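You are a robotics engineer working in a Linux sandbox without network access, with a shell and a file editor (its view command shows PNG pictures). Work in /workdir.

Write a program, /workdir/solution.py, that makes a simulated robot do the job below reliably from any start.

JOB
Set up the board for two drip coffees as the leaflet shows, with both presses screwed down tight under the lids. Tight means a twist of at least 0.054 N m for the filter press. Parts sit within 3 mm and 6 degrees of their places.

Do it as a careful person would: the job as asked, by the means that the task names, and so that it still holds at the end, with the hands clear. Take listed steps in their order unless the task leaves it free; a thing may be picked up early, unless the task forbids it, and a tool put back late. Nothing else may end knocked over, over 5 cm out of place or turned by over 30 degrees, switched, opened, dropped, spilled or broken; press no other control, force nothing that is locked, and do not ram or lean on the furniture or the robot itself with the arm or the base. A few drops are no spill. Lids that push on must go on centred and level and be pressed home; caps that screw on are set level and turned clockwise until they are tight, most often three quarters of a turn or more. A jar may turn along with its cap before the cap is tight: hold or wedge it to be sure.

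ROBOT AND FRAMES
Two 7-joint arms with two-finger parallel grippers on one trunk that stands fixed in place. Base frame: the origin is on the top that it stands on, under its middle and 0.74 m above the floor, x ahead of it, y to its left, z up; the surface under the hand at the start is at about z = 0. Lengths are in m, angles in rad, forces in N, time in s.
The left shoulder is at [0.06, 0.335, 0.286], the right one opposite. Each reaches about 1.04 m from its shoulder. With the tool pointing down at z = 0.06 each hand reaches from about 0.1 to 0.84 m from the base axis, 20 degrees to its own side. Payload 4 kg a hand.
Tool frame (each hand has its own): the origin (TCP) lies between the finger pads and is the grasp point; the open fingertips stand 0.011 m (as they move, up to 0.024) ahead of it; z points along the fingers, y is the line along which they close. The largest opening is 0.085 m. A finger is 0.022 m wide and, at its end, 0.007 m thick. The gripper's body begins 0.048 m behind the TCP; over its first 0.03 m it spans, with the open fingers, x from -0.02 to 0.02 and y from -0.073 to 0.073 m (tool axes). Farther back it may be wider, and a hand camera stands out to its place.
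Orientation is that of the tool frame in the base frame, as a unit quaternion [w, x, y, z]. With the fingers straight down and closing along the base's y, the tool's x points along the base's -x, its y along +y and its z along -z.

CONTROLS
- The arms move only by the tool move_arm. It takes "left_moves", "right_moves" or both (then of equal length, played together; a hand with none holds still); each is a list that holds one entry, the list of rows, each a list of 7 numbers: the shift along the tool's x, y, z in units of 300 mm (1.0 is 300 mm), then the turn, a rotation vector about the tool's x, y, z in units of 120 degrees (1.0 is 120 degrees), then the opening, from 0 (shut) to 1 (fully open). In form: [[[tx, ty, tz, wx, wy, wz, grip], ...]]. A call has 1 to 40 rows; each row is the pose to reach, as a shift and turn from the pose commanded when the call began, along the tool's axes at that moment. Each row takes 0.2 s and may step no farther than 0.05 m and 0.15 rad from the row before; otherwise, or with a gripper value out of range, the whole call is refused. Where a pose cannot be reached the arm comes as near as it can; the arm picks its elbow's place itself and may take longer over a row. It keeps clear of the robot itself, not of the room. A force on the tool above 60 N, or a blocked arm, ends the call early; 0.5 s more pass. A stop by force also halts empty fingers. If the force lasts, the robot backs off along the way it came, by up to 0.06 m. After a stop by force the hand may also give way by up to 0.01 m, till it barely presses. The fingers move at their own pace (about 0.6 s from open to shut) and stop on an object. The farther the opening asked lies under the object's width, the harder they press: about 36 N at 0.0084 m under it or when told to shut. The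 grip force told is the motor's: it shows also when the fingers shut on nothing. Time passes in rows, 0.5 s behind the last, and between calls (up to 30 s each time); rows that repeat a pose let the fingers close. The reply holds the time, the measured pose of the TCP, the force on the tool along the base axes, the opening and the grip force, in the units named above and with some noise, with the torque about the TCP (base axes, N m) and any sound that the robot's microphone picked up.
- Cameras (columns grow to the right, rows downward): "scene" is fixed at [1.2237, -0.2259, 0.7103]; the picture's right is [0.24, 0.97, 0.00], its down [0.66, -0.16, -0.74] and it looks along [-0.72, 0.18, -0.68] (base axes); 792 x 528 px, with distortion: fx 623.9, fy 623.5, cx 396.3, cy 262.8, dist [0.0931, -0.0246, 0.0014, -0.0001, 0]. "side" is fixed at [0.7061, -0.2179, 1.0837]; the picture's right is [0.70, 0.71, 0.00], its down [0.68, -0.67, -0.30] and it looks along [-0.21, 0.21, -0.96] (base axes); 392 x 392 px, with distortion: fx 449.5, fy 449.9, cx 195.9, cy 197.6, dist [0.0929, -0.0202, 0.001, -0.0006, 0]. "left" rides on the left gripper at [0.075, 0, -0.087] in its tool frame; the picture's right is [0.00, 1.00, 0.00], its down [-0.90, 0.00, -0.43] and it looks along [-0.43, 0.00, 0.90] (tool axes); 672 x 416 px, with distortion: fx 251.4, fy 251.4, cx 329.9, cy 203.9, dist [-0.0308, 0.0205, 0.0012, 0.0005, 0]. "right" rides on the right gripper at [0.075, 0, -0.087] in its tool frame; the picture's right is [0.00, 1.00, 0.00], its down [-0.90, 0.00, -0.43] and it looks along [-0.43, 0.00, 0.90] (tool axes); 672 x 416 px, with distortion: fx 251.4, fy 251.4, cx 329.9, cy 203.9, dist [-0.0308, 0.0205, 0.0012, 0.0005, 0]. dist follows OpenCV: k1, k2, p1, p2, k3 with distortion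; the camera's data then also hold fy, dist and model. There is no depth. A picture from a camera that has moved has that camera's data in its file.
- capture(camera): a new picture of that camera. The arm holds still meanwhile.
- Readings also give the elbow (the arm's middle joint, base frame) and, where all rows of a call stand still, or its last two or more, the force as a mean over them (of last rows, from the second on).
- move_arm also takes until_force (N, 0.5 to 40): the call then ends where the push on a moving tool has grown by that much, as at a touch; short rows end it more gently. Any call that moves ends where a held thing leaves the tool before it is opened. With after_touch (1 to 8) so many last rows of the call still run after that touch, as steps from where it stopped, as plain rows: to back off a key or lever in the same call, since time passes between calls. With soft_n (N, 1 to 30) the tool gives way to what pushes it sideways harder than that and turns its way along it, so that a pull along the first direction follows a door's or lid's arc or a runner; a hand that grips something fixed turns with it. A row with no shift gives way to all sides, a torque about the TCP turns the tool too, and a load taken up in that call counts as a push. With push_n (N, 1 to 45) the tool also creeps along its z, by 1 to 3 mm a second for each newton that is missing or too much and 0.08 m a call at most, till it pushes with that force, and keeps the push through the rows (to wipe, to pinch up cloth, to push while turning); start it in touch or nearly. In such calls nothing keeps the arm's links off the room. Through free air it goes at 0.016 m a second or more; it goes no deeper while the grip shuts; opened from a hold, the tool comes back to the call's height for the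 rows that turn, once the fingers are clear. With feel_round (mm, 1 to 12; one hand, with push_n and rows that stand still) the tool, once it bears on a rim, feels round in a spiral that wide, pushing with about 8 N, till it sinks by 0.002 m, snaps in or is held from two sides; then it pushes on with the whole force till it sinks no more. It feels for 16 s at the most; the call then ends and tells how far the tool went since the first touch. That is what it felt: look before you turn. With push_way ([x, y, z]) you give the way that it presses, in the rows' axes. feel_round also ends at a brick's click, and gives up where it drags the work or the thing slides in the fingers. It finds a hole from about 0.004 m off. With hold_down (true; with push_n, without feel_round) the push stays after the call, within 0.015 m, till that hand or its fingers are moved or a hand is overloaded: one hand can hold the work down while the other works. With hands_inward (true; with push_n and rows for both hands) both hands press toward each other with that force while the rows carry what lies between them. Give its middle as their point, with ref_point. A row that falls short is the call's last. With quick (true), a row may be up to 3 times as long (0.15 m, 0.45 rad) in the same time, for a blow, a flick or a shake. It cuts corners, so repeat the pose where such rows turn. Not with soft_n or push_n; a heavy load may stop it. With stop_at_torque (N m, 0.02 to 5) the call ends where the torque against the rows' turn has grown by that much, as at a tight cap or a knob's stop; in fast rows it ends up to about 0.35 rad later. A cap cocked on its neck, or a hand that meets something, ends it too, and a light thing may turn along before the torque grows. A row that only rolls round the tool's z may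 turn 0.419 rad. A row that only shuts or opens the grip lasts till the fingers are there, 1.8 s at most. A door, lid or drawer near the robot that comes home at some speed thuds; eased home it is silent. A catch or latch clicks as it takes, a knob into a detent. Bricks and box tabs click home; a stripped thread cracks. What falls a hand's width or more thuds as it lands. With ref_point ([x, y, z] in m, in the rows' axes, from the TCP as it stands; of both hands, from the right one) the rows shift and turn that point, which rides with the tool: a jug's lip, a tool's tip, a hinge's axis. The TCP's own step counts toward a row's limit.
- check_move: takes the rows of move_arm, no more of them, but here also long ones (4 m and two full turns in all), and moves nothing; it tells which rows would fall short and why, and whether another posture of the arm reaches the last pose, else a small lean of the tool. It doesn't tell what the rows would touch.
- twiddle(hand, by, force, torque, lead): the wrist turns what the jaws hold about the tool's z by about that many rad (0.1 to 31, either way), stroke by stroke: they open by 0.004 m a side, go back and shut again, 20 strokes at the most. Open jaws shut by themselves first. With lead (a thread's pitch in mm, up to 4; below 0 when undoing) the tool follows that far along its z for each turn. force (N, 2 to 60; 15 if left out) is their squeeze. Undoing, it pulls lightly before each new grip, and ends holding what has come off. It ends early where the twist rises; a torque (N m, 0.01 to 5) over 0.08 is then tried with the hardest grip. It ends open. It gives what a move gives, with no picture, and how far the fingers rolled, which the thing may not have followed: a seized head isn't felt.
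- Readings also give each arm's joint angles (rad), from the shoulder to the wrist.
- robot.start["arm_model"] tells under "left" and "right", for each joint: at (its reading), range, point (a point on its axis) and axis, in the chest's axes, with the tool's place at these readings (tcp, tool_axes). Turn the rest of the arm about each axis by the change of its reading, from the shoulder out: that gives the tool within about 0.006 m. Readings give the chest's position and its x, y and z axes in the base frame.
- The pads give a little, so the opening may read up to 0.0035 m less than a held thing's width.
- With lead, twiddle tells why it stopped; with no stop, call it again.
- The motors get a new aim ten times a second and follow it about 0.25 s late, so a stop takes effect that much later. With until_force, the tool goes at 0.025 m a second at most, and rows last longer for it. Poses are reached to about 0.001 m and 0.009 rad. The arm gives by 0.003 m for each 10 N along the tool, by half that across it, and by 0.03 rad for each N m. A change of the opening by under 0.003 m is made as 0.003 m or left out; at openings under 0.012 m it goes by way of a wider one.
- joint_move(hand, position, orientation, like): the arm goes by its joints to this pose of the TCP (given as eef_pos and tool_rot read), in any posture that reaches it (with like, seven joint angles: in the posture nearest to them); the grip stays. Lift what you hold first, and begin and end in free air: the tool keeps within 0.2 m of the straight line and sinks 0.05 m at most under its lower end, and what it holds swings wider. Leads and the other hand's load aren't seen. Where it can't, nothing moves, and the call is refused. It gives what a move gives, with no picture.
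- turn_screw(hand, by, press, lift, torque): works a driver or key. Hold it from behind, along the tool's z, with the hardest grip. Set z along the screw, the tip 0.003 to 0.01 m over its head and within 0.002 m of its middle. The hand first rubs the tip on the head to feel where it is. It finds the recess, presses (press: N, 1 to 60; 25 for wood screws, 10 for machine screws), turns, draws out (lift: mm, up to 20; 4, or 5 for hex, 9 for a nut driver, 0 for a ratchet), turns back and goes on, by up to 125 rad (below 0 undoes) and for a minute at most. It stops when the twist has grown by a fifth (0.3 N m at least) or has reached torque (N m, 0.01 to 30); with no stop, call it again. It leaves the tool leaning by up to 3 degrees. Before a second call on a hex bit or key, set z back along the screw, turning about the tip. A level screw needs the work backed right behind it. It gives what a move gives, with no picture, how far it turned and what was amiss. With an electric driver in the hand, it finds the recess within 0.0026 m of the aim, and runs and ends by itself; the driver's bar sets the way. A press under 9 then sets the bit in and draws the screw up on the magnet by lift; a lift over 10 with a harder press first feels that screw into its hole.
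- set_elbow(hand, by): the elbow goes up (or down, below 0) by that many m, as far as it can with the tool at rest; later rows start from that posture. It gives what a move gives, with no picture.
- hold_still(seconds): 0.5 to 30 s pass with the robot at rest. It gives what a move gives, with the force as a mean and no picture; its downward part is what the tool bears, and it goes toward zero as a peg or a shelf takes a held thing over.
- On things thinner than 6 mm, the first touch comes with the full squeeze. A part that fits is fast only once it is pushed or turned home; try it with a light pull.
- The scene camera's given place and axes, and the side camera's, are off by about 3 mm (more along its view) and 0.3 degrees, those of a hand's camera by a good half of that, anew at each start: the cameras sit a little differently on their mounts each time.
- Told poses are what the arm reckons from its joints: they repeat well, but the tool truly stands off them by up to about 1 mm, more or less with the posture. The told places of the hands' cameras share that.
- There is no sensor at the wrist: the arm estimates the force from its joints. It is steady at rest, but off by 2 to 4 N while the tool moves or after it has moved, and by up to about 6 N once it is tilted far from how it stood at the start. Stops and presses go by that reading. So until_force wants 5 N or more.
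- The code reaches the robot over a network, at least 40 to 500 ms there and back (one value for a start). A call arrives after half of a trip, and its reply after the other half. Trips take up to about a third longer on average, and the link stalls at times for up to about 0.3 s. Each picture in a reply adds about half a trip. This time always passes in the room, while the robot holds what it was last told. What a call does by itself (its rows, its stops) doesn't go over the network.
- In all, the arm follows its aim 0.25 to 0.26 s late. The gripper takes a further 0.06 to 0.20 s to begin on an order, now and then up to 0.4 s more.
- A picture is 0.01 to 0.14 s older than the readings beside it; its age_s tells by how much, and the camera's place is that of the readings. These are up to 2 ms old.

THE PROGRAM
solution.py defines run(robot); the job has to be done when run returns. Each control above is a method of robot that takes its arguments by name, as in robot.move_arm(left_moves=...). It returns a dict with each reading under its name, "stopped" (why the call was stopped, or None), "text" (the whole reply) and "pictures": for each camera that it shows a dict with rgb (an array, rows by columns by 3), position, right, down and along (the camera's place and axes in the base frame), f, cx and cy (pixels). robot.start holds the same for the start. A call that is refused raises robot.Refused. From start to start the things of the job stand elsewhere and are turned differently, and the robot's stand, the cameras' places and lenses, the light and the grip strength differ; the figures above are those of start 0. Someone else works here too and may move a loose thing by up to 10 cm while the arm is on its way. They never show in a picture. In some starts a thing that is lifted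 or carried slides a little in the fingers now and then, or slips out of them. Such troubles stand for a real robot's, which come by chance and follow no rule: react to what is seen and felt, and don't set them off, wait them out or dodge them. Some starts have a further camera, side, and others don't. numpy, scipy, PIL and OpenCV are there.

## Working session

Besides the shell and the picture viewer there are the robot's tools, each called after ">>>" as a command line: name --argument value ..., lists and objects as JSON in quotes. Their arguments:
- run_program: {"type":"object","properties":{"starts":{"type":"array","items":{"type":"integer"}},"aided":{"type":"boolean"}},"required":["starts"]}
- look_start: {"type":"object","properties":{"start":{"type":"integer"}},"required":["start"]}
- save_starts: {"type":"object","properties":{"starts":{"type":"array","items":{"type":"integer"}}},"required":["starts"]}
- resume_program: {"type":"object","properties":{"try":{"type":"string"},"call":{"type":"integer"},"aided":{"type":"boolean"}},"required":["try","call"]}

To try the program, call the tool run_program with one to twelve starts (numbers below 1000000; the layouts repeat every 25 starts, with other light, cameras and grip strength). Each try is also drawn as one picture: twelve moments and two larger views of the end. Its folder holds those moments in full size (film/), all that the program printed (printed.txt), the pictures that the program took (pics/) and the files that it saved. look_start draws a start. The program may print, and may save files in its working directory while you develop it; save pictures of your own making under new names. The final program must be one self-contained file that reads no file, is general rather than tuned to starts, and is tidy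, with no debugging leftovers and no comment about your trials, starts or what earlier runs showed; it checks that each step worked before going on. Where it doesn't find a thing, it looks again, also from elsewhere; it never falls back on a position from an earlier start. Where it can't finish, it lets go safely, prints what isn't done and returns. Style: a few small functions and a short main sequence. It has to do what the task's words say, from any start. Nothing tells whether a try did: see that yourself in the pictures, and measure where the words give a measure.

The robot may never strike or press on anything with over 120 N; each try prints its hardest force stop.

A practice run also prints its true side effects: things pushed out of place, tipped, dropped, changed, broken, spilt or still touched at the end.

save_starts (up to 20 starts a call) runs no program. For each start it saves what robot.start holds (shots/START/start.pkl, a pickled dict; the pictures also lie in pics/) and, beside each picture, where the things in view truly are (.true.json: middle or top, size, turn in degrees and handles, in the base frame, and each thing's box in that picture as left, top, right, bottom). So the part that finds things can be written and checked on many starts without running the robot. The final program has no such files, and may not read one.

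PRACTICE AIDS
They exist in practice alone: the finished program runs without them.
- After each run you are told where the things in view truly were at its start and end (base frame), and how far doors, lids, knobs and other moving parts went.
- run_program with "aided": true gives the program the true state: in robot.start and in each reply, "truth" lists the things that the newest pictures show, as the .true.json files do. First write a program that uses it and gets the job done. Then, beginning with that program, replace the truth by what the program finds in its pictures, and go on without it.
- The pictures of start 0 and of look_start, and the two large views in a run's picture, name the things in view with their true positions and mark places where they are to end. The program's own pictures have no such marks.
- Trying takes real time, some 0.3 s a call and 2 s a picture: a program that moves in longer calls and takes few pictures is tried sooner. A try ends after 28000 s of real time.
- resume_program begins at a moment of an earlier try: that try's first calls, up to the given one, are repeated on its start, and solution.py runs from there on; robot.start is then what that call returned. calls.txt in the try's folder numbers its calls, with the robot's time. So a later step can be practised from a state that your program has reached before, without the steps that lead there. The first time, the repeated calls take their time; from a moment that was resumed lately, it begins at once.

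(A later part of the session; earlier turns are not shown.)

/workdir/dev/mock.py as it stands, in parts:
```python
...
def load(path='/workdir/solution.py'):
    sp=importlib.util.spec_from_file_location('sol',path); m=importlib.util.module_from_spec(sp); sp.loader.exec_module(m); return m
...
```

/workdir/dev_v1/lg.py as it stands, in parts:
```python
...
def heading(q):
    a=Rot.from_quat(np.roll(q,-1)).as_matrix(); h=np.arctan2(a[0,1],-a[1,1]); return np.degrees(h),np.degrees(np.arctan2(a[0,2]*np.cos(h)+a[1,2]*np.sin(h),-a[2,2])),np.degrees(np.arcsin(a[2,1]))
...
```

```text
truly, at the end (base frame, m): coffee serving board middle [0.281, 0.109, 0.01], turned -178.0 degrees; coffee glass middle [0.195, 0.105, 0.048], turned 140.0 degrees; drip plate middle [0.194, 0.104, 0.087], turned 139.0 degrees; filter chamber middle [0.367, 0.11, 0.114], turned -177.0 degrees; filter lid middle [0.662, -0.108, 0.017], turned 27.0 degrees; coffee glass middle [0.367, 0.111, 0.048], turned 101.0 degrees; drip plate middle [0.367, 0.111, 0.087], turned 13.0 degrees; filter chamber middle [0.192, 0.103, 0.114], turned -177.0 degrees; filter lid middle [-0.088, 0.081, 0.017], turned 120.0 degrees; condensed milk tin middle [0.281, 0.109, 0.035], turned 141.0 degrees; filter press middle [0.592, 0.152, 0.023], turned 26.0 degrees; filter press middle [0.192, 0.103, 0.129], turned -166.0 degrees
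lowered tin [ 0.1  0.5 -0.1] [ 0.7 -1.   0.2]
tin 0 True [0. 0.]
lowered glass [ 0.  -0.4  0.5] [-1.9  0.6  0.4]
lowered glass [0.3 0.5 0.6] [ 0.2 -0.8  1.7]
glass -1 True [-0.1 -0. ]
lowered glass [ 0.2  0.3 -0.1] [-0.3 -0.1  0. ]
lowered glass [ 0.4 -0.4 -0. ] [ 0.  -1.7  0.9]
glass 1 True [ 1.1 -1. ]
lowered plate [-0.1  0.1 -0.2] [ 0.8 -0.8  2.7]
plate -1 True [ 0.9 -0. ]
lowered plate [ 0.1  0.4 -0.3] [ 0.5 -0.4  1.8]
plate 1 True [ 1.1 -1. ]
lowered chamber [-0.3  0.1  0.3] [ 0.7 -1.   1.9]
chamber -1 True [ 0.9 -0. ]
lowered chamber [ 0.7 -0.5 -0.6] [-0.9  1.   0.5]
lowered chamber [0.2 0.5 0.2] [ 1.  -0.6  2.3]
chamber 1 True [ 1.1 -2. ]
lowered press [0.3 0.2 0.3] [-0.1 -1.5  1.2]
press -1 True [ 1.9 -0. ]
stroke [212.    2.  210.    5.4] [ 0.8 -0.2 -0.8] [1.  1.8 0. ] [ 0.4 -0.8 11.6] [ 1.2 -1.9 -0.1] 0.1664 [ 0.9 -1. ]
stroke [212.    1.  421.    1.4] [-0.7 -0.1 -0.8] [0.6 1.8 0. ] [ 0.   0.  11.5] [ 0.4 -0.2  1.7] 0.1667 [ 1.9 -1. ]
stroke [2.12e+02 0.00e+00 6.33e+02 4.00e-01] [-0.4  1.  -0.8] [0.4 2.3 0. ] [-0.5  2.  13.8] [-0.3  0.9  0.2] 0.1671 [ 3.9 -2. ]
stroke [212.   -2.  847.   -1.6] [-0.1 -0.1 -0.8] [0.4 2.2 0. ] [ 0.5  0.5 13.6] [ 1.6 -1.1  1.7] 0.1671 [ 5.9 -4. ]
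stroke [ 212.    -3.  1062.    -2.6] [ 0.  -0.2 -0.8] [0.4 2.1 0. ] [-0.9 -0.8 14.8] [0.1 0.  1. ] 0.1677 [ 8.9 -6. ]
TROUBLE press -1 the grip missed a press
429 607.9 ['go:328', 'follow:402', 'travel:417'] ['stopped in row 1 (right hand): the held thing left the tool; the commanded pose is now the measured one']
View left out: the right arm was stopped on its way
stroke [ 212.    50.  1224.    49.4] [ 0.6 -0.1 -0.8] [0.9 1.8 0. ] [ 0.  -2.4 11.5] [ 0.1 -1.3  1. ] 0.1669 [ 12.9 -10. ]
TROUBLE press -1 the grip missed a press
TROUBLE press -1 the grip missed a press
TROUBLE press -1 the grip missed a press
sim 790.1 real 1007 cpu 8 {'joint_move': (124, 403), 'move_arm': (220, 457), 'check_move': (82, 18), 'capture': (130, 124)}

start 12: the program ran to its end; ended at 858 s after 664 calls; force stops 0; side effects: ph lid1 on the floor; picture: runs/022_start12/film.png
truly, at the start (base frame, m): coffee serving board middle [0.458, 0.055, 0.01], turned 176.0 degrees; coffee glass middle [0.479, -0.123, 0.036], turned -148.0 degrees; drip plate middle [0.779, 0.235, 0.009], turned 26.0 degrees; filter chamber middle [0.622, -0.057, 0.028], turned -20.0 degrees; filter lid middle [0.725, -0.114, 0.017], turned -170.0 degrees; coffee glass middle [0.372, 0.221, 0.036], turned -21.0 degrees; drip plate middle [0.229, 0.159, 0.009], turned -118.0 degrees; filter chamber middle [0.319, -0.167, 0.028], turned -51.0 degrees; filter lid middle [0.202, 0.05, 0.017], turned -122.0 degrees; condensed milk tin middle [0.607, 0.232, 0.023], turned 64.0 degrees; filter press middle [0.723, 0.077, 0.023], turned 125.0 degrees; filter press middle [0.357, -0.05, 0.023], turned -173.0 degrees; drip coffee leaflet middle [0.614, -0.296, 0.133], turned 175.0 degrees
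truly, at the end (base frame, m): coffee serving board middle [0.457, 0.055, 0.01], turned 176.0 degrees; coffee glass middle [0.371, 0.062, 0.048], turned -135.0 degrees; drip plate middle [0.543, 0.049, 0.087], turned 3.0 degrees; filter chamber middle [0.117, 0.028, 0.026], turned -119.0 degrees; filter lid middle [0.725, -0.114, 0.017], turned -170.0 degrees; coffee glass middle [0.543, 0.048, 0.048], turned -31.0 degrees; drip plate middle [0.371, 0.062, 0.087], turned -90.0 degrees; filter chamber middle [0.544, 0.049, 0.114], turned -4.0 degrees; filter lid middle [0.077, 0.845, -0.723], turned 98.0 degrees; condensed milk tin middle [0.458, 0.055, 0.035], turned 50.0 degrees; filter press middle [0.723, 0.077, 0.023], turned 125.0 degrees; filter press middle [0.13, 0.021, 0.026], turned 61.0 degrees; drip coffee leaflet middle [0.614, -0.296, 0.133], turned 175.0 degrees
stroke [ 2.12e+02  0.00e+00  6.32e+02 -6.00e-01] [-0.4  0.3 -0.8] [ 1.2 -1.3  0. ] [ 0.1 -0.2 11.6] [-0.4 -0.5  0.8] 0.1658 [-1.2  0.1]
stroke [212.    5.  839.    4.4] [ 0.9  0.1 -0.8] [ 1.7 -1.2  0. ] [ 2.9  0.5 13.3] [ 0.3 -0.5  1.6] 0.1661 [-4.2 -0.9]
stroke [2.12e+02 1.00e+00 1.05e+03 1.40e+00] [ 1.1 -0.2 -0.8] [ 2.2 -1.3  0. ] [ 0.8 -0.7 14.5] [-0.9  0.2  1.8] 0.1659 [-4.2 -1.9]
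stroke [2.120e+02 0.000e+00 1.262e+03 4.000e-01] [-0.5 -0.1 -0.8] [ 2.  -1.4  0. ] [ 1.   0.  12.5] [-0.4 -0.3  0.3] 0.1669 [-6.2 -2.9]
stroke [1.2650e+02 0.0000e+00 1.3884e+03 4.0000e-01] [ 0.   0.8 -0.8] [ 2. -1.  0.] [ 0.5  0.8 12.9] [ 0.  -0.1  1.5] 0.167 [-3.2 -5.9]
stroke [8.600e+00 0.000e+00 1.397e+03 4.000e-01] [-0.8  0.3 -0.8] [ 1.6 -0.8  0. ] [ 1.   1.  13.2] [-0.6 -0.5  1.2] 0.167 [-4.2 -5.9]
stroke [8.6000e+00 0.0000e+00 1.4056e+03 4.0000e-01] [ 0.7 -0.2 -0.8] [ 1.9 -0.9  0. ] [-0.1  2.6 11.4] [-0.2  1.3  1.2] 0.167 [-5.2 -6.9]
stroke [8.6000e+00 0.0000e+00 1.4142e+03 4.0000e-01] [-0.1 -0.4 -0.8] [ 1.9 -1.1  0. ] [ 0.   0.5 13.3] [-0.6 -0.8  1.6] 0.1668 [-5.2 -6.9]
stroke [8.6000e+00 1.0000e+00 1.4218e+03 1.4000e+00] [-0.6  0.  -0.8] [ 1.6 -1.1  0. ] [ 1.   0.5 13.4] [ 0.6 -0.3  1.9] 0.1668 [-7.2 -6.9]
stroke [8.6000e+00 1.0000e+00 1.4294e+03 4.0000e-01] [ 0.2 -0.2 -0.8] [ 1.7 -1.2  0. ] [ 1.1  0.7 12.4] [-1.   0.3  0.4] 0.1669 [-7.2 -6.9]
stroke [8.600e+00 0.000e+00 1.438e+03 4.000e-01] [ 0.  -0.1 -0.8] [ 1.7 -1.3  0. ] [-0.1  1.5 12.9] [0.5 0.9 0.5] 0.1667 [-8.2 -5.9]
stroke [8.6000e+00 0.0000e+00 1.4466e+03 4.0000e-01] [-0.3  0.7 -0.8] [ 1.5 -0.9  0. ] [ 0.8  0.3 11.5] [-0.7 -0.3  2.2] 0.1662 [-8.2 -5.9]
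stroke [8.6000e+00 0.0000e+00 1.4552e+03 4.0000e-01] [-0.6 -0.5 -0.8] [ 1.2 -1.2  0. ] [ 1.7  1.  14. ] [0.9 0.  1.7] 0.1663 [-9.2 -5.9]
stroke [8.6000e+00 1.0000e+00 1.4628e+03 1.4000e+00] [ 0.3 -0.3 -0.8] [ 1.4 -1.3  0. ] [ 0.9  0.  11.8] [ 0.9 -0.8  1. ] 0.1662 [-9.2 -4.9]
stroke [ 8.6000e+00  0.0000e+00  1.4714e+03 -6.0000e-01] [-0.5 -0.2 -0.8] [ 1.1 -1.4  0. ] [ 1.3  0.2 11. ] [-0.3  0.9 -0.2] 0.1662 [-9.2 -3.9]
TROUBLE press -1 a chamber is out of sight
576 740.6 ['take_knob:643', 'screw_down:665', 'install:702'] ['heard: thud']
577 746.6 ['follow:405', 'travel:417', 'take_knob:647'] ['heard: thud, thud, thud']
TROUBLE press -1 the grip missed a press
TROUBLE press -1 the grip missed a press
TROUBLE press -1 the grip missed a press
sim 857.7 real 1159 cpu 9 {'joint_move': (144, 440), 'check_move': (100, 22), 'capture': (166, 161), 'move_arm': (254, 531)}

start 15: the program ran to its end; ended at 1530 s after 950 calls; force stops 0; side effects: none; picture: runs/022_start15/film.png
truly, at the start (base frame, m): coffee serving board middle [0.273, 0.22, 0.01], turned 144.0 degrees; coffee glass middle [0.578, 0.358, 0.036], turned 8.0 degrees; drip plate middle [0.517, 0.532, 0.009], turned 148.0 degrees; filter chamber middle [0.67, 0.538, 0.028], turned -43.0 degrees; filter lid middle [0.358, 0.35, 0.017], turned 152.0 degrees; coffee glass middle [0.227, -0.001, 0.036], turned 125.0 degrees; drip plate middle [0.05, 0.153, 0.009], turned 101.0 degrees; filter chamber middle [0.176, -0.111, 0.028], turned 59.0 degrees; filter lid middle [-0.028, -0.142, 0.017], turned 2.0 degrees; condensed milk tin middle [0.643, 0.242, 0.023], turned 9.0 degrees; filter press middle [0.654, 0.424, 0.023], turned -180.0 degrees; filter press middle [0.354, -0.054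, 0.023], turned 162.0 degrees; drip coffee leaflet middle [0.58, -0.087, 0.133], turned -134.0 degrees
truly, at the end (base frame, m): coffee serving board middle [0.273, 0.22, 0.01], turned 144.0 degrees; coffee glass middle [0.342, 0.171, 0.048], turned -34.0 degrees; drip plate middle [0.341, 0.172, 0.087], turned -52.0 degrees; filter chamber middle [0.038, -0.183, 0.026], turned 9.0 degrees; filter lid middle [0.358, 0.35, 0.017], turned 152.0 degrees; coffee glass middle [0.205, 0.269, 0.048], turned 153.0 degrees; drip plate middle [0.204, 0.269, 0.087], turned 79.0 degrees; filter chamber middle [0.204, 0.268, 0.114], turned -35.0 degrees; filter lid middle [-0.028, -0.142, 0.017], turned 2.0 degrees; condensed milk tin middle [0.274, 0.221, 0.035], turned -8.0 degrees; filter press middle [0.04, -0.197, 0.026], turned 9.0 degrees; filter press middle [0.204, 0.268, 0.127], turned -150.0 degrees; drip coffee leaflet middle [0.58, -0.087, 0.133], turned -134.0 degrees
[-0.2 -0.6 -0.8] [0.7 1.3 0. ] [-0.3 -0.4  7.6] [ 0.4 -0.6 -0.1] 0.1671 [-0.2 -2. ]
stroke [1.3750e+02 1.0000e+00 1.2286e+03 1.4000e+00] [-0.2  0.5 -0.8] [0.6 1.5 0. ] [0.6 0.5 6.6] [ 1.3  0.5 -0.9] 0.1674 [-0.2 -2. ]
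stroke [1.3750e+02 1.0000e+00 1.3651e+03 1.4000e+00] [ 0.2  0.2 -0.8] [0.7 1.6 0. ] [0.1 0.9 8.1] [0.7 0.4 0.1] 0.1676 [-0.2 -2. ]
stroke [2.3300e+01 0.0000e+00 1.3884e+03 4.0000e-01] [-0.2 -0.5 -0.8] [0.6 1.4 0. ] [ 1.  -1.7  7.3] [ 1.3 -0.8 -1.4] 0.1678 [-0.2 -2. ]
stroke [8.600e+00 0.000e+00 1.397e+03 4.000e-01] [-0.4 -0.3 -0.8] [0.4 1.2 0. ] [-0.3  0.8  6.9] [ 0.  -0.7 -0.3] 0.1678 [-0.2 -2. ]
stroke [8.6000e+00 1.0000e+00 1.4046e+03 1.4000e+00] [-0.3 -0.2 -0.8] [0.2 1.1 0. ] [ 0.  -0.8  6.5] [ 0.7 -0.3 -0.2] 0.1677 [-0.2 -2. ]
stroke [ 8.6000e+00  0.0000e+00  1.4132e+03 -6.0000e-01] [-0.4  0.1 -0.8] [0.  1.2 0. ] [-0.3  0.7  6.4] [ 0.2  0.1 -0.3] 0.1678 [-0.2 -2. ]
stroke [8.6000e+00 1.0000e+00 1.4208e+03 4.0000e-01] [ 0.   0.3 -0.8] [0.  1.3 0. ] [1.6 0.1 6.3] [-0.1 -0.8 -0.4] 0.1677 [-0.2 -2. ]
stroke [   8.6    6.  1423.4    6.4] [-0.3  0.  -0.8] [-0.1  1.3  0. ] [-0.4 -0.4  6.1] [-1.2 -2.   0.3] 0.1677 [-0.2 -2. ]
stroke [   8.6    7.  1425.     7.4] [ 0.2  0.1 -0.8] [-0.   1.4  0. ] [-1.  -0.1  7.2] [-0.3 -1.3  2.1] 0.1676 [-0.2 -2. ]
stroke [   8.6    8.  1425.6    5. ] [ 0.4 -0.3 -0.8] [0.2 1.2 0. ] [ 1.  -0.8  8.4] [0.2 0.  0.6] 0.1676 [-0.2 -3. ]
lowered press [0.3 0.1 5.4] [ 0.2 -0.3 -0.7]
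lowered press [0.6 0.3 0. ] [ 0.6 -0.6  2.2]
press 1 True [ 1.2 -0. ]
stroke [212.    1.  211.    5.4] [ 0.3  0.2 -0.8] [1.1 1.8 0. ] [ 0.2 -1.3  8.6] [-0.1  0.1 -0.7] 0.1668 [ 0.2 -1. ]
stroke [212.    1.  422.    1.4] [ 0.4 -0.4 -0.8] [1.3 1.6 0. ] [0.3 0.4 8.4] [-1.   0.3 -0.1] 0.1661 [ 1.2 -1. ]
stroke [2.12e+02 0.00e+00 6.34e+02 4.00e-01] [ 0.   0.1 -0.8] [1.3 1.7 0. ] [-0.1  0.6  8.9] [ 0.2 -0.5  0.4] 0.166 [ 3.2 -2. ]
stroke [2.12e+02 0.00e+00 8.46e+02 4.00e-01] [-0.1  0.  -0.8] [1.3 1.7 0. ] [-0.3  0.4  8.1] [-0.5 -0.3  0.3] 0.1669 [ 4.2 -4. ]
stroke [2.120e+02 1.000e+00 1.057e+03 1.400e+00] [-0.4  0.5 -0.8] [1.1 1.9 0. ] [-0.7  1.6 11. ] [-0.3 -0.5 -0.9] 0.1672 [ 7.2 -7. ]
TROUBLE press 1 a chamber is out of sight
863 1394.2 ['take_knob:643', 'screw_down:665', 'install:702'] ['heard: thud']
TROUBLE press 1 the grip missed a press
TROUBLE press 1 the grip missed a press
TROUBLE press 1 the grip missed a press
sim 1529.3 real 1830 cpu 12 {'joint_move': (208, 608), 'check_move': (141, 60), 'capture': (231, 262), 'move_arm': (370, 892)}

start 17: the program ran to its end; ended at 822 s after 634 calls; force stops 0; side effects: ph press0 is still touched; picture: runs/022_start17/film.png
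truly, at the start (base frame, m): coffee serving board middle [0.197, -0.118, 0.01], turned -68.0 degrees; coffee glass middle [0.185, 0.1, 0.036], turned -145.0 degrees; drip plate middle [0.398, 0.426, 0.009], turned 145.0 degrees; filter chamber middle [0.299, 0.221, 0.028], turned -21.0 degrees; filter lid middle [0.17, 0.342, 0.017], turned 34.0 degrees; coffee glass middle [0.42, -0.481, 0.036], turned -63.0 degrees; drip plate middle [0.177, -0.363, 0.009], turned -81.0 degrees; filter chamber middle [0.398, -0.174, 0.028], turned -59.0 degrees; filter lid middle [0.385, -0.277, 0.017], turned 89.0 degrees; condensed milk tin middle [0.428, 0.187, 0.023], turned 140.0 degrees; filter press middle [0.35, 0.008, 0.023], turned -47.0 degrees; filter press middle [0.282, -0.316, 0.023], turned 14.0 degrees; drip coffee leaflet middle [0.613, 0.084, 0.133], turned -87.0 degrees
truly, at the end (base frame, m): coffee serving board middle [0.197, -0.117, 0.01], turned -68.0 degrees; coffee glass middle [0.166, -0.037, 0.048], turned -160.0 degrees; drip plate middle [0.165, -0.038, 0.087], turned 47.0 degrees; filter chamber middle [0.333, -0.369, 0.28], turned -34.0 degrees; filter lid middle [0.17, 0.342, 0.017], turned 34.0 degrees; coffee glass middle [0.229, -0.196, 0.048], turned -29.0 degrees; drip plate middle [0.229, -0.197, 0.087], turned -170.0 degrees; filter chamber middle [0.229, -0.197, 0.114], turned -68.0 degrees; filter lid middle [0.385, -0.277, 0.017], turned 89.0 degrees; condensed milk tin middle [0.197, -0.117, 0.035], turned 88.0 degrees; filter press middle [0.331, -0.363, 0.291], turned 101.0 degrees; filter press middle [0.282, -0.316, 0.023], turned 14.0 degrees
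6000e+00 0.0000e+00 1.4876e+03 4.0000e-01] [-0.3  0.  -0.8] [-0.1 -2.6  0. ] [-3.3  0.   8.6] [-3.  -0.2 -2.4] 0.1665 [3.8 5.2]
stroke [   8.6   -2.  1498.2   -1.6] [ 1.2 -0.3 -0.8] [ 0.5 -2.7  0. ] [-2.3 -1.4 10. ] [-1.2 -0.3 -1.2] 0.1671 [-1.2  4.2]
stroke [8.6000e+00 0.0000e+00 1.5068e+03 4.0000e-01] [-0.2  0.1 -0.8] [ 0.4 -2.7  0. ] [-1.3 -1.2  8.1] [-1.8  0.9 -2.4] 0.1669 [-1.2  4.2]
stroke [8.6000e+00 0.0000e+00 1.5153e+03 4.0000e-01] [ 0.  -0.3 -0.8] [ 0.4 -2.8  0. ] [ 0.3 -1.1  8.1] [-0.2 -0.8 -1.2] 0.1669 [-1.2  5.2]
stroke [8.6000e+00 0.0000e+00 1.5239e+03 4.0000e-01] [ 0.  -0.6 -0.8] [ 0.4 -3.1  0. ] [ 0.4 -1.6  9. ] [-1.8 -0.8 -1.9] 0.1667 [-1.2  6.2]
stroke [8.6000e+00 1.0000e+00 1.5315e+03 1.4000e+00] [ 0.4  0.  -0.8] [ 0.6 -3.1  0. ] [-1.6 -2.5  9.7] [-0.4 -0.5 -1.2] 0.1671 [-1.2  6.2]
stroke [8.6000e+00 1.0000e+00 1.5391e+03 4.0000e-01] [-0.1  0.3 -0.8] [ 0.5 -3.   0. ] [-2.2 -1.1  8.9] [-2.3  1.4 -1. ] 0.1669 [-1.2  7.2]
stroke [8.6000e+00 0.0000e+00 1.5477e+03 4.0000e-01] [-0.1  0.  -0.8] [ 0.5 -3.   0. ] [-2.9  0.1  8.8] [-2.7  1.  -1.7] 0.1669 [0.8 7.2]
stroke [8.6000e+00 0.0000e+00 1.5563e+03 4.0000e-01] [ 0.4  0.  -0.8] [ 0.7 -3.   0. ] [-0.6 -1.3  8.8] [-1.5  0.3 -2.9] 0.1669 [0.8 7.2]
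stroke [8.6000e+00 1.0000e+00 1.5639e+03 1.4000e+00] [-0.3  0.2 -0.8] [ 0.5 -2.9  0. ] [-1.8 -1.4  7.3] [-1.1 -0.3 -2.8] 0.1668 [-0.2  8.2]
stroke [8.6000e+00 1.0000e+00 1.5715e+03 4.0000e-01] [-0.2  0.3 -0.8] [ 0.4 -2.7  0. ] [-1.6 -1.7  8.7] [-2.2 -0.7 -0.9] 0.1668 [0.8 8.2]
stroke [8.6000e+00 0.0000e+00 1.5801e+03 4.0000e-01] [-0.2  0.2 -0.8] [ 0.3 -2.6  0. ] [-1.6 -0.3  9.8] [-0.8  1.8 -2.9] 0.1669 [0.8 8.2]
stroke [8.6000e+00 0.0000e+00 1.5887e+03 4.0000e-01] [ 0.1  0.4 -0.8] [ 0.4 -2.4  0. ] [-1.7 -1.1  9. ] [-1.6 -0.3 -0.8] 0.1671 [2.8 8.2]
stroke [8.6000e+00 1.0000e+00 1.5963e+03 1.4000e+00] [-0.2  0.1 -0.8] [ 0.3 -2.4  0. ] [-3.4 -2.1  9.3] [-3.1 -0.5 -0.4] 0.1669 [2.8 8.2]
stroke [8.6000e+00 0.0000e+00 1.6049e+03 4.0000e-01] [-0.1 -0.1 -0.8] [ 0.2 -2.4  0. ] [-1.6  0.2  7.8] [-1.6  0.3 -3.4] 0.1667 [2.8 9.2]
stroke [8.6000e+00 0.0000e+00 1.6135e+03 4.0000e-01] [-0.5 -0.7 -0.8] [-0.  -2.8  0. ] [-1.2 -0.7  9.8] [-1.5 -1.1 -0.2] 0.1668 [3.8 8.2]
TROUBLE press -1 a press does not come tight
TROUBLE press -1 a press does not come tight
TROUBLE press -1 a press does not come tight
TROUBLE press -1 a press does not come tight
sim 821.3 real 1252 cpu 8 {'joint_move': (119, 478), 'check_move': (76, 17), 'capture': (156, 144), 'move_arm': (283, 610)}

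start 18: the program ran to its end; ended at 739 s after 440 calls; force stops 0; side effects: none; picture: runs/022_start18/film.png
truly, at the start (base frame, m): coffee serving board middle [0.235, 0.05, 0.01], turned -90.0 degrees; coffee glass middle [0.229, 0.475, 0.036], turned 174.0 degrees; drip plate middle [0.2, 0.265, 0.009], turned -148.0 degrees; filter chamber middle [0.407, 0.11, 0.028], turned 171.0 degrees; filter lid middle [0.484, 0.288, 0.017], turned -8.0 degrees; coffee glass middle [0.227, -0.338, 0.036], turned -56.0 degrees; drip plate middle [0.263, -0.214, 0.009], turned 60.0 degrees; filter chamber middle [0.404, -0.274, 0.028], turned -13.0 degrees; filter lid middle [0.415, -0.375, 0.017], turned -132.0 degrees; condensed milk tin middle [0.115, -0.001, 0.023], turned 9.0 degrees; filter press middle [0.341, 0.469, 0.023], turned 125.0 degrees; filter press middle [0.375, 0.021, 0.023], turned 58.0 degrees; drip coffee leaflet middle [0.57, 0.006, 0.133], turned -91.0 degrees
truly, at the end (base frame, m): coffee serving board middle [0.235, 0.05, 0.01], turned -90.0 degrees; coffee glass middle [0.235, -0.035, 0.048], turned 30.0 degrees; drip plate middle [0.235, 0.136, 0.087], turned -168.0 degrees; filter chamber middle [0.407, 0.11, 0.028], turned 171.0 degrees; filter lid middle [0.484, 0.288, 0.017], turned -8.0 degrees; coffee glass middle [0.235, 0.136, 0.048], turned -1.0 degrees; drip plate middle [0.24, -0.272, 0.009], turned 55.0 degrees; filter chamber middle [0.404, -0.274, 0.028], turned -13.0 degrees; filter lid middle [0.415, -0.375, 0.017], turned -132.0 degrees; condensed milk tin middle [0.235, 0.051, 0.035], turned 42.0 degrees; filter press middle [0.341, 0.469, 0.023], turned 125.0 degrees; filter press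 middle [0.375, 0.021, 0.023], turned 58.0 degrees; drip coffee leaflet middle [0.57, 0.006, 0.133], turned -91.0 degrees
View left out: the left arm finds no way
View left out: the right arm finds no way
lowered tin [ 0.2  0.3 -0.4] [-0.2 -1.6 -1.5]
tin 0 True [0. 1.]
lowered glass [-0.3 -0.   0.2] [-1.1  0.1  1.8]
lowered glass [-0.2  0.3 -0. ] [-0.1 -0.7 -0.4]
glass -1 True [0. 1.]
lowered glass [ 0.2  0.1 -0.1] [1.6 0.9 2.9]
lowered glass [-0.4 -0.3  0.4] [-0.3 -0.2 -0.1]
glass 1 True [0. 0.]
lowered plate [-0.1 -0.2  0.3] [ 0.4 -0.2 -1.3]
plate -1 True [0. 1.]
TROUBLE plate 1 the grip missed a plate
TROUBLE plate 1 a plate is not where it was
TROUBLE plate 1 a plate is not where it was
TROUBLE plate 1 a plate is not where it was
sim 738.5 real 700 cpu 8 {'joint_move': (183, 383), 'check_move': (65, 28), 'capture': (89, 106), 'move_arm': (103, 178)}

start 21: the program ran to its end; ended at 895 s after 627 calls; force stops 0; side effects: ph press0 is still touched; picture: runs/022_start21/film.png
truly, at the start (base frame, m): coffee serving board middle [0.189, 0.171, 0.01], turned 95.0 degrees; coffee glass middle [0.513, 0.292, 0.036], turned 142.0 degrees; drip plate middle [0.178, 0.393, 0.009], turned 72.0 degrees; filter chamber middle [0.355, 0.299, 0.028], turned -22.0 degrees; filter lid middle [0.312, 0.568, 0.017], turned -3.0 degrees; coffee glass middle [0.131, -0.088, 0.036], turned -19.0 degrees; drip plate middle [0.259, -0.375, 0.009], turned 152.0 degrees; filter chamber middle [0.392, 0.025, 0.028], turned 14.0 degrees; filter lid middle [0.19, -0.181, 0.017], turned -31.0 degrees; condensed milk tin middle [0.252, -0.02, 0.023], turned 10.0 degrees; filter press middle [0.355, 0.201, 0.023], turned 133.0 degrees; filter press middle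 [0.415, -0.176, 0.023], turned -72.0 degrees; drip coffee leaflet middle [0.587, -0.003, 0.133], turned -87.0 degrees
truly, at the end (base frame, m): coffee serving board middle [0.189, 0.171, 0.01], turned 95.0 degrees; coffee glass middle [0.196, 0.087, 0.048], turned 115.0 degrees; drip plate middle [0.195, 0.087, 0.087], turned 8.0 degrees; filter chamber middle [0.195, 0.086, 0.114], turned -81.0 degrees; filter lid middle [0.312, 0.568, 0.017], turned -3.0 degrees; coffee glass middle [0.183, 0.255, 0.048], turned -12.0 degrees; drip plate middle [0.181, 0.256, 0.087], turned -102.0 degrees; filter chamber middle [0.18, 0.256, 0.114], turned 101.0 degrees; filter lid middle [0.19, -0.181, 0.017], turned -31.0 degrees; condensed milk tin middle [0.188, 0.172, 0.035], turned 28.0 degrees; filter press middle [0.18, 0.256, 0.128], turned -115.0 degrees; filter press middle [0.415, -0.176, 0.023], turned -72.0 degrees
lowered tin [0.1 0.6 0.2] [-0.8  1.1  0.8]
tin 0 True [-1.  1.]
lowered glass [0.1 0.5 0.4] [-0.2  0.8  0.9]
glass -1 True [-0.6  0.3]
lowered glass [ 0.1 -0.2  0.2] [ 0.3 -0.1  0.7]
lowered glass [ 0.4 -0.   0.3] [0.2 1.  1.4]
glass 1 True [-0.4  0.7]
lowered plate [ 0.7  0.1 -0. ] [0.  1.3 1.4]
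lowered plate [0.3 0.7 0.9] [-0.2  1.5  1.7]
plate -1 True [-0.6  1.3]
lowered plate [ 0.7 -0.3 -0.3] [-0.4  1.4  0.5]
lowered plate [-0.1  0.1  0.2] [-0.5  1.   0.5]
plate 1 True [-1.4 -0.3]
lowered chamber [0.  0.4 0.1] [ 0.4 -0.3  5.6]
chamber -1 True [-1.6  1.3]
lowered chamber [ 0.1  0.2 -0.1] [0.2 1.2 1.5]
chamber 1 True [-1.4 -0.3]
lowered press [-0.1  0.6  0.4] [-0.7  0.6  1.5]
press -1 True [-1.6  2.3]
stroke [103.1   2.  101.1  29.4] [ 0.   0.2 -0.8] [0.4 2.1 0. ] [0.9 1.8 8.2] [0.4 0.3 0.3] 0.1672 [-1.6 -0.7]
stroke [103.1   1.  203.3   1.4] [-0.3 -0.3 -0.8] [0.3 1.9 0. ] [-0.2  2.1  9.1] [-0.5  0.7 -1. ] 0.1675 [-0.6  1.3]
stroke [103.1   1.  305.4   1.4] [ 0.2  0.  -0.8] [0.4 1.9 0. ] [0.9 2.  8.1] [ 0.4  0.6 -0.4] 0.1671 [-0.6 -1.7]
stroke [103.1   1.  407.5   1.4] [ 0.  -0.6 -0.8] [0.4 1.6 0. ] [-0.3  3.5  7.2] [ 0.2  1.9 -1.3] 0.167 [-0.6 -2.7]
stroke [1.031e+02 1.000e+00 5.097e+02 4.000e-01] [ 0.2  0.1 -0.8] [0.5 1.7 0. ] [0.2 2.7 6.7] [-0.2  1.3  0.7] 0.1668 [-0.6 -3.7]
stroke [103.1   1.  611.8   1.4] [ 0.1  0.2 -0.8] [0.5 1.8 0. ] [0.6 3.  6.5] [ 0.2  1.5 -0.4] 0.1668 [-0.6 -4.7]
stroke [1.031e+02 0.000e+00 7.149e+02 4.000e-01] [-0.3  0.9 -0.8] [0.4 2.2 0. ] [-0.5  2.8  8.3] [-0.3  1.9 -1.1] 0.1676 [-0.6 -5.7]
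stroke [103.1   2.  816.1   2.4] [ 0.1 -0.1 -0.8] [0.4 2.2 0. ] [-1.1  2.8  8.8] [ 0.   2.3 -0.1] 0.1672 [ 1.4 -7.7]
stroke [103.1   2.  917.2   2.4] [-0.4  0.7 -0.8] [0.2 2.5 0. ] [-2.7  2.4  8.8] [-1.5  2.2 -1.1] 0.1675 [ 4.4 -8.7]
stroke [ 1.0310e+02  0.0000e+00  1.0203e+03 -6.0000e-01] [ 0.2 -0.6 -0.8] [0.3 2.2 0. ] [-0.7  1.8  9. ] [-0.8  1.6 -0.5] 0.1679 [  7.4 -10.7]
TROUBLE press -1 the right arm was stopped on its way
TROUBLE press -1 the grip missed a press
529 742.0 ['go:328', 'follow:402', 'travel:417'] ['stopped in row 1 (right hand): the held thing left the tool; the commanded pose is now the measured one']
View left out: the right arm was stopped on its way
TROUBLE press -1 the grip missed a press
TROUBLE press -1 the right arm was stopped on its way
sim 894.6 real 1053 cpu 9 {'joint_move': (168, 416), 'check_move': (84, 20), 'capture': (136, 135), 'move_arm': (239, 476)}
```

```bash
cd /workdir && cat > dev/scr.py <<'EOF'
import pickle,sys,numpy as np
sys.path.insert(0,'/workdir/dev')
from lg import heading
run=sys.argv[1]
L=pickle.load(open(f'/workdir/runs/{run}/log.pkl','rb')); last=None; k=0
for e in L:
    r=e['reply']
    if e['side']: last=(e['side'][0],r)
    if e['name']=='joint_move': last=(e['kw']['hand'],r)
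    if e['name']=='capture' and any('screw_down' in t for t in e['tags']) or (e['name']=='capture' and 'install' in e['tags'][1]):
        h,q=last; p=np.array(q[h+'_eef_pos'])
        near=[t for t in r['truth'] if np.hypot(*(np.array(t['centre'][:2])-p[:2]))<0.03]
        if not any('press' in t['name'] for t in near): continue
        print(e['n'],(p*1000).round(1),'h%.0f'%heading(q[h+'_tool_rot'])[0],q[h+'_gripper_width'],q[h+'_gripper_force'],' '.join(f"{t['name'].split()[-1][:2]}:{(np.array(t['centre'])*1000).round().astype(int).tolist()},{t['yaw']:.0f},{t['tilt']}" for t in sorted(near,key=lambda t:t['centre'][2])))
        k+=1
        if k>int(sys.argv[2]): break
EOF
python3 dev/scr.py 022_start3 26; grep stroke runs/022_start3/printed.txt | head -8; python3 dev/scr.py 022_start1 16; python3 dev/scr.py 022_start15 34
```

```text
322 [408.8 132.  256.3] h-30 0.0378 0.0 gl:[408, 132, 48],-116,0 pl:[409, 132, 87],-34,0 ch:[409, 132, 114],5,0 pr:[409, 132, 130],-44,0
332 [409.5 132.1 167.2] h-138 0.016 24.1 gl:[408, 132, 48],-116,0 pl:[409, 132, 87],-34,0 ch:[409, 132, 114],4,0 pr:[409, 132, 130],102,0
334 [409.1 131.2 167.8] h-135 0.016 23.7 gl:[408, 132, 48],-116,0 pl:[409, 132, 87],-34,0 ch:[409, 132, 114],7,0 pr:[409, 132, 130],105,0
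345 [409.1 132.3 167.6] h-139 0.0157 23.4 gl:[409, 132, 48],-117,0 pl:[409, 132, 87],-34,0 ch:[409, 132, 114],7,0 pr:[409, 132, 130],-105,0
356 [408.5 131.6 167.7] h-139 0.0157 23.1 gl:[409, 132, 48],-117,0 pl:[409, 132, 87],-35,0 ch:[409, 132, 114],6,0 pr:[409, 132, 129],52,0
358 [409.2 131.8 167.8] h-137 0.0157 23.6 gl:[409, 132, 48],-117,0 pl:[409, 132, 87],-35,0 ch:[410, 132, 114],8,0 pr:[410, 132, 129],54,0
369 [410.  131.9 166.6] h-139 0.0157 23.7 gl:[409, 132, 48],-117,0 pl:[409, 131, 87],-34,0 ch:[410, 131, 114],8,0 pr:[410, 131, 129],-126,0
380 [409.5 130.8 167.4] h-138 0.0157 24.1 gl:[409, 132, 48],-117,0 pl:[409, 131, 87],-32,0 ch:[408, 130, 114],11,1 pr:[408, 130, 129],100,1
382 [410.  131.1 167.5] h-142 0.0157 24.2 gl:[409, 132, 48],-117,0 pl:[409, 131, 87],-32,0 ch:[409, 130, 114],8,1 pr:[409, 130, 129],96,1
393 [409.2 130.2 166.9] h-139 0.0157 24.2 gl:[409, 131, 48],-117,0 pl:[409, 130, 87],-31,0 ch:[408, 129, 115],10,1 pr:[408, 129, 128],-106,1
395 [409.5 130.2 167.1] h-141 0.0157 23.6 gl:[410, 131, 48],-118,0 pl:[409, 130, 87],-32,0 ch:[408, 129, 115],8,1 pr:[408, 129, 128],-109,1
405 [407.9 128.9 168.1] h-40 0.0157 23.8 gl:[410, 131, 49],-116,1 pl:[410, 129, 87],-27,1 ch:[411, 127, 115],14,2 pr:[411, 127, 129],-142,2
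407 [408.2 128.9 168.3] h-46 0.0157 24.0 gl:[410, 131, 49],-116,1 pl:[410, 129, 87],-28,1 ch:[411, 127, 115],8,2 pr:[411, 126, 129],-148,2
411 [407.9 128.6 168. ] h-55 0.0157 24.3 gl:[410, 130, 49],-115,2 pl:[410, 128, 87],-27,2 ch:[411, 126, 115],8,2 pr:[411, 126, 129],-157,2
415 [407.6 129.4 167.8] h-64 0.0157 23.5 gl:[409, 130, 49],-115,2 pl:[409, 128, 87],-26,2 ch:[410, 126, 115],8,2 pr:[410, 126, 129],-165,2
419 [408.2 129.  167.9] h-72 0.0157 23.9 gl:[409, 130, 49],-115,1 pl:[409, 128, 87],-26,1 ch:[410, 126, 115],8,2 pr:[410, 125, 129],-174,2
423 [407.9 129.  167.9] h-81 0.0157 23.7 gl:[409, 130, 49],-114,1 pl:[409, 127, 87],-25,1 ch:[409, 126, 115],8,2 pr:[409, 125, 128],178,2
427 [407.8 129.1 167.9] h-89 0.0157 24.1 gl:[409, 130, 49],-115,2 pl:[408, 127, 87],-25,2 ch:[408, 126, 115],8,2 pr:[408, 125, 129],169,2
431 [408.1 129.1 167.7] h-98 0.0157 23.3 gl:[408, 130, 49],-115,2 pl:[408, 127, 87],-25,2 ch:[408, 126, 115],7,2 pr:[408, 125, 128],160,2
435 [407.6 128.5 167.7] h-107 0.0157 23.5 gl:[408, 130, 49],-115,2 pl:[407, 127, 87],-25,2 ch:[407, 126, 115],7,2 pr:[407, 125, 128],152,2
439 [407.8 129.3 167.3] h-115 0.0157 23.7 gl:[408, 130, 49],-115,1 pl:[407, 127, 87],-25,1 ch:[407, 126, 115],7,2 pr:[407, 126, 128],144,2
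443 [408.1 128.8 167.7] h-124 0.0157 23.9 gl:[408, 130, 49],-114,1 pl:[407, 128, 87],-24,1 ch:[406, 126, 115],7,2 pr:[406, 126, 128],135,2
447 [407.7 128.9 167.5] h-132 0.0157 23.9 gl:[408, 130, 49],-114,1 pl:[406, 128, 87],-24,1 ch:[406, 126, 115],7,1 pr:[405, 126, 128],126,1
457 [405.9 126.3 168.3] h65 0.0157 24.1 gl:[408, 131, 48],-113,0 pl:[408, 131, 87],-24,0 ch:[408, 131, 114],8,1 pr:[408, 131, 128],-170,1
461 [406.3 126.1 168.2] h57 0.0157 24.1 gl:[408, 131, 48],-113,0 pl:[409, 130, 87],-24,0 ch:[409, 131, 114],8,0 pr:[410, 130, 128],-178,0
465 [406.  126.2 168. ] h48 0.0157 24.0 gl:[408, 131, 48],-113,0 pl:[409, 130, 87],-24,0 ch:[410, 130, 114],7,0 pr:[410, 130, 128],173,0
469 [405.9 125.8 167.9] h39 0.0157 23.4 gl:[408, 131, 48],-113,0 pl:[409, 130, 87],-24,0 ch:[410, 129, 114],7,1 pr:[410, 129, 128],164,1
stroke [212.    1.  211.    3.4] [ 0.   0.1 -0.8] [ 1.7 -0.9  0. ] [-2.3 -1.6 13. ] [-2.2  0.  -1.3] 0.1664 [ 0.8 -0.1]
stroke [2.12e+02 0.00e+00 4.23e+02 4.00e-01] [ 0.   0.  -0.8] [ 1.7 -0.9  0. ] [-0.5 -0.4 14.3] [ 0.3 -0.2  0. ] 0.1669 [ 0.8 -0.1]
stroke [212.    1.  634.    1.4] [-0.2 -0.3 -0.8] [ 1.6 -1.1  0. ] [-4.1 -1.3 12.5] [-0.3  0.6 -1. ] 0.1669 [ 0.8 -0.1]
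stroke [ 2.12e+02  0.00e+00  8.46e+02 -6.00e-01] [ 0.4 -0.1 -0.8] [ 1.8 -1.1  0. ] [ 0.3  1.6 12. ] [-2.3  0.6  0.2] 0.1661 [ 1.8 -1.1]
stroke [ 212.    -3.  1061.    -3.6] [ 0.2  0.3 -0.8] [ 1.9 -1.   0. ] [-0.5  3.5 13.2] [ 1.  -0.7  0.3] 0.1668 [-0.2 -2.1]
stroke [ 212.    -2.  1275.    -2.6] [ 0.4  0.  -0.8] [ 2.1 -1.   0. ] [ 0.3  1.3 11.7] [-0.8  0.1  1.1] 0.1664 [-0.2 -3.1]
stroke [ 113.5   -6.  1394.4   -6.6] [-0.4  0.8 -0.8] [ 1.9 -0.6  0. ] [-0.5  2.  11.4] [-1.1 -1.5  0.7] 0.1676 [ 2.8 -5.1]
stroke [ 8.600e+00  0.000e+00  1.403e+03 -6.000e-01] [-0.1 -0.5 -0.8] [ 1.9 -0.8  0. ] [-1.6  1.9 10.4] [-1.4  1.   0.9] 0.1673 [ 2.8 -6.1]
303 [426.7 -97.  257.2] h32 0.0375 0.1 gl:[427, -97, 48],160,0 pl:[428, -97, 87],-23,0 ch:[427, -97, 114],-11,0 pr:[427, -97, 130],51,0
313 [426.8 -97.4 166.1] h-76 0.0156 20.4 gl:[427, -97, 48],159,0 pl:[427, -98, 87],-23,0 ch:[427, -97, 114],-13,0 pr:[427, -97, 130],-157,0
315 [426.7 -96.5 166.2] h-71 0.0156 20.0 gl:[427, -97, 48],159,0 pl:[427, -97, 87],-18,0 ch:[427, -97, 114],-8,0 pr:[427, -97, 130],-152,0
326 [426.5 -96.8 165.6] h-77 0.0156 19.9 gl:[427, -98, 48],159,0 pl:[427, -97, 87],-19,0 ch:[427, -98, 114],-10,0 pr:[427, -98, 129],-1,0
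328 [426.4 -96.9 165.6] h-74 0.0156 19.6 gl:[427, -98, 48],159,0 pl:[427, -98, 87],-19,0 ch:[427, -98, 114],-8,0 pr:[427, -98, 129],2,0
339 [426.4 -97.8 166.3] h-76 0.0159 19.7 gl:[427, -98, 48],159,0 pl:[427, -98, 87],-20,0 ch:[427, -99, 114],-9,0 pr:[427, -99, 129],152,0
341 [426.6 -97.8 166.4] h-75 0.0159 20.2 gl:[427, -98, 48],159,0 pl:[427, -98, 87],-20,0 ch:[427, -99, 114],-8,0 pr:[427, -99, 129],153,0
352 [426.4 -98.8 165.8] h-77 0.0156 19.5 gl:[427, -98, 48],159,0 pl:[427, -99, 87],-20,0 ch:[427, -100, 114],-9,0 pr:[427, -100, 128],-42,0
354 [427.  -98.9 165.9] h-75 0.0156 19.4 gl:[427, -98, 48],159,0 pl:[427, -99, 87],-19,0 ch:[427, -100, 114],-8,0 pr:[427, -100, 128],-40,0
365 [426.4 -99.9 166.8] h-77 0.0156 19.8 gl:[427, -98, 48],159,0 pl:[427, -99, 87],-21,0 ch:[427, -101, 115],-8,1 pr:[427, -101, 129],140,1
376 [ 427.1 -100.8  167.1] h-76 0.0156 19.5 gl:[428, -98, 49],160,2 pl:[428, -101, 87],-21,2 ch:[428, -103, 114],-9,2 pr:[428, -103, 128],3,2
378 [ 426.6 -100.6  166.6] h-75 0.0156 19.8 gl:[428, -98, 49],160,2 pl:[428, -101, 87],-20,2 ch:[428, -103, 114],-7,2 pr:[428, -103, 128],5,2
388 [ 428.  -102.7  167.6] h12 0.0159 19.4 gl:[429, -98, 49],163,3 pl:[431, -100, 88],-18,3 ch:[433, -101, 115],-4,3 pr:[433, -101, 128],-3,3
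390 [ 428.2 -102.8  167.7] h8 0.0159 19.6 gl:[429, -98, 49],163,3 pl:[431, -100, 88],-18,3 ch:[433, -101, 115],-8,3 pr:[433, -102, 128],-6,3
394 [ 427.3 -102.8  168.2] h-0 0.0159 20.1 gl:[428, -98, 49],163,2 pl:[430, -101, 88],-17,2 ch:[432, -102, 115],-8,3 pr:[433, -103, 129],-15,3
398 [ 427.9 -102.7  167.7] h-9 0.0159 20.2 gl:[429, -99, 49],163,3 pl:[430, -101, 88],-17,3 ch:[432, -103, 115],-8,3 pr:[433, -103, 129],-23,3
402 [ 427.7 -102.9  167.7] h-17 0.0159 20.2 gl:[429, -99, 49],163,3 pl:[430, -102, 88],-17,3 ch:[432, -103, 115],-8,4 pr:[433, -104, 129],-31,4
535 [205.2 268.6 256.5] h76 0.0376 0.1 gl:[205, 270, 48],155,0 pl:[205, 269, 87],93,0 ch:[205, 268, 114],-33,0 pr:[205, 268, 130],-165,0
544 [205.  268.6 168. ] h-33 0.016 26.0 gl:[205, 270, 48],155,0 pl:[205, 269, 87],92,0 ch:[205, 269, 115],-34,0 pr:[205, 269, 131],58,0
546 [205.2 268.7 167.9] h-31 0.016 26.3 gl:[205, 270, 48],155,0 pl:[205, 269, 87],93,0 ch:[205, 269, 115],-33,0 pr:[205, 269, 131],60,0
556 [204.6 268.9 167.7] h-33 0.016 25.7 gl:[205, 270, 48],155,0 pl:[205, 268, 87],92,0 ch:[205, 269, 114],-34,0 pr:[205, 269, 130],-78,0
558 [204.5 269.1 168. ] h-31 0.016 26.4 gl:[205, 270, 48],155,0 pl:[205, 268, 87],92,0 ch:[205, 269, 114],-33,0 pr:[205, 269, 130],-76,0
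568 [204.7 268.9 167.6] h-33 0.016 26.1 gl:[205, 270, 48],154,0 pl:[205, 269, 87],92,0 ch:[204, 269, 114],-34,0 pr:[205, 269, 130],146,0
570 [204.7 269.1 167.6] h-31 0.016 25.9 gl:[205, 270, 48],154,0 pl:[205, 269, 87],92,0 ch:[204, 269, 114],-33,0 pr:[204, 269, 130],147,0
580 [203.7 268.7 167.4] h-32 0.016 25.8 gl:[205, 270, 48],154,0 pl:[205, 269, 87],92,0 ch:[204, 268, 114],-34,0 pr:[204, 268, 129],9,0
582 [203.5 269.1 167.5] h-31 0.016 26.0 gl:[205, 270, 48],154,0 pl:[205, 269, 87],92,0 ch:[204, 268, 114],-33,0 pr:[204, 269, 129],11,0
592 [204.1 267.7 167.7] h-32 0.016 26.0 gl:[205, 269, 48],154,0 pl:[204, 268, 87],92,0 ch:[204, 268, 114],-34,0 pr:[204, 268, 129],-127,0
594 [204.  268.3 168.5] h-31 0.016 25.7 gl:[205, 269, 48],154,0 pl:[204, 268, 87],92,0 ch:[204, 268, 115],-33,0 pr:[204, 268, 130],-126,0
604 [203.9 267.7 168. ] h-32 0.016 26.3 gl:[205, 269, 48],154,0 pl:[204, 268, 87],91,0 ch:[204, 268, 114],-34,0 pr:[204, 268, 129],96,0
606 [203.9 268.2 168.3] h-31 0.016 25.6 gl:[205, 269, 48],154,0 pl:[204, 268, 87],91,0 ch:[204, 268, 115],-33,0 pr:[204, 268, 129],97,0
616 [203.9 267.7 167.9] h-33 0.0156 25.9 gl:[205, 269, 48],154,0 pl:[204, 268, 87],91,0 ch:[204, 267, 114],-34,0 pr:[204, 267, 129],-41,0
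618 [203.9 268.  168. ] h-31 0.0156 25.7 gl:[205, 269, 48],154,0 pl:[204, 268, 87],91,0 ch:[204, 268, 114],-33,0 pr:[204, 268, 128],-39,0
628 [204.1 268.  167.8] h-32 0.0156 26.3 gl:[205, 269, 48],154,0 pl:[204, 268, 87],91,0 ch:[204, 268, 114],-34,0 pr:[204, 268, 128],-177,0
630 [204.1 268.2 167.6] h-31 0.0156 26.2 gl:[205, 269, 48],154,0 pl:[204, 268, 87],91,0 ch:[204, 268, 114],-33,0 pr:[204, 268, 128],-176,0
640 [203.8 268.1 167.9] h-32 0.0156 25.6 gl:[205, 269, 48],153,0 pl:[204, 268, 87],90,0 ch:[204, 268, 114],-34,0 pr:[204, 268, 128],47,0
642 [203.7 268.4 168.9] h-31 0.0156 25.7 gl:[205, 269, 48],153,0 pl:[204, 268, 87],90,0 ch:[204, 268, 115],-33,0 pr:[204, 268, 129],48,0
652 [203.9 268.  168.1] h-32 0.0156 26.1 gl:[205, 269, 48],153,0 pl:[204, 268, 87],90,0 ch:[204, 268, 114],-34,0 pr:[204, 268, 128],-89,0
654 [203.9 268.1 169.2] h-31 0.0156 25.8 gl:[205, 269, 48],153,0 pl:[204, 268, 87],90,0 ch:[204, 268, 115],-33,0 pr:[204, 268, 129],-88,0
664 [203.8 267.7 168.5] h82 0.0156 25.7 gl:[205, 269, 48],153,0 pl:[204, 268, 87],90,0 ch:[204, 268, 114],-33,0 pr:[204, 268, 127],-111,0
668 [203.8 267.8 168.4] h73 0.0156 25.9 gl:[205, 269, 48],153,0 pl:[204, 268, 87],90,0 ch:[204, 268, 114],-33,0 pr:[204, 268, 127],-120,0
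672 [203.5 268.  168.2] h64 0.0156 25.9 gl:[205, 269, 48],153,0 pl:[204, 268, 87],90,0 ch:[204, 268, 114],-34,0 pr:[204, 268, 127],-128,0
674 [203.8 268.1 168.3] h66 0.0156 25.2 gl:[205, 269, 48],153,0 pl:[204, 268, 87],90,0 ch:[204, 268, 114],-32,0 pr:[204, 268, 127],-127,0
678 [204.  268.1 168.4] h58 0.0156 25.5 gl:[205, 269, 48],153,0 pl:[205, 268, 87],90,0 ch:[204, 268, 114],-32,0 pr:[204, 268, 127],-135,0
682 [203.9 267.8 168.1] h49 0.0156 25.6 gl:[205, 269, 48],153,0 pl:[204, 268, 87],89,0 ch:[204, 268, 114],-33,0 pr:[204, 268, 127],-144,0
686 [204.  268.1 168.2] h40 0.0156 24.8 gl:[205, 269, 48],153,0 pl:[204, 268, 87],83,0 ch:[204, 268, 114],-39,0 pr:[204, 268, 127],-152,0
688 [203.6 267.7 167.9] h47 0.0156 26.2 gl:[205, 269, 48],153,0 pl:[204, 268, 87],83,0 ch:[204, 267, 114],-33,0 pr:[204, 267, 127],-146,0
692 [204.2 268.1 167.9] h38 0.0156 25.2 gl:[205, 269, 48],153,0 pl:[205, 268, 87],77,0 ch:[204, 268, 114],-40,0 pr:[205, 268, 127],-154,0
694 [203.8 267.7 168. ] h46 0.0156 25.5 gl:[205, 269, 48],153,0 pl:[204, 268, 87],81,0 ch:[204, 267, 114],-33,0 pr:[204, 268, 127],-147,0
698 [203.5 267.9 167.9] h37 0.0156 25.4 gl:[205, 269, 48],153,0 pl:[204, 268, 87],74,0 ch:[204, 267, 114],-41,0 pr:[204, 268, 127],-155,0
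700 [203.6 267.9 167.9] h42 0.0156 25.5 gl:[205, 269, 48],153,0 pl:[204, 269, 87],79,0 ch:[204, 268, 114],-35,0 pr:[204, 268, 127],-150,0
756 [341.9 169.7 257.1] h61 0.0376 0.2 gl:[341, 170, 48],-31,0 pl:[342, 169, 87],59,0 ch:[343, 170, 114],-37,0 pr:[343, 170, 130],133,0
766 [342.2 169.9 167.4] h-48 0.0156 25.7 gl:[341, 170, 48],-32,0 pl:[342, 169, 87],58,0 ch:[342, 169, 114],-38,0 pr:[342, 170, 130],-79,0
```

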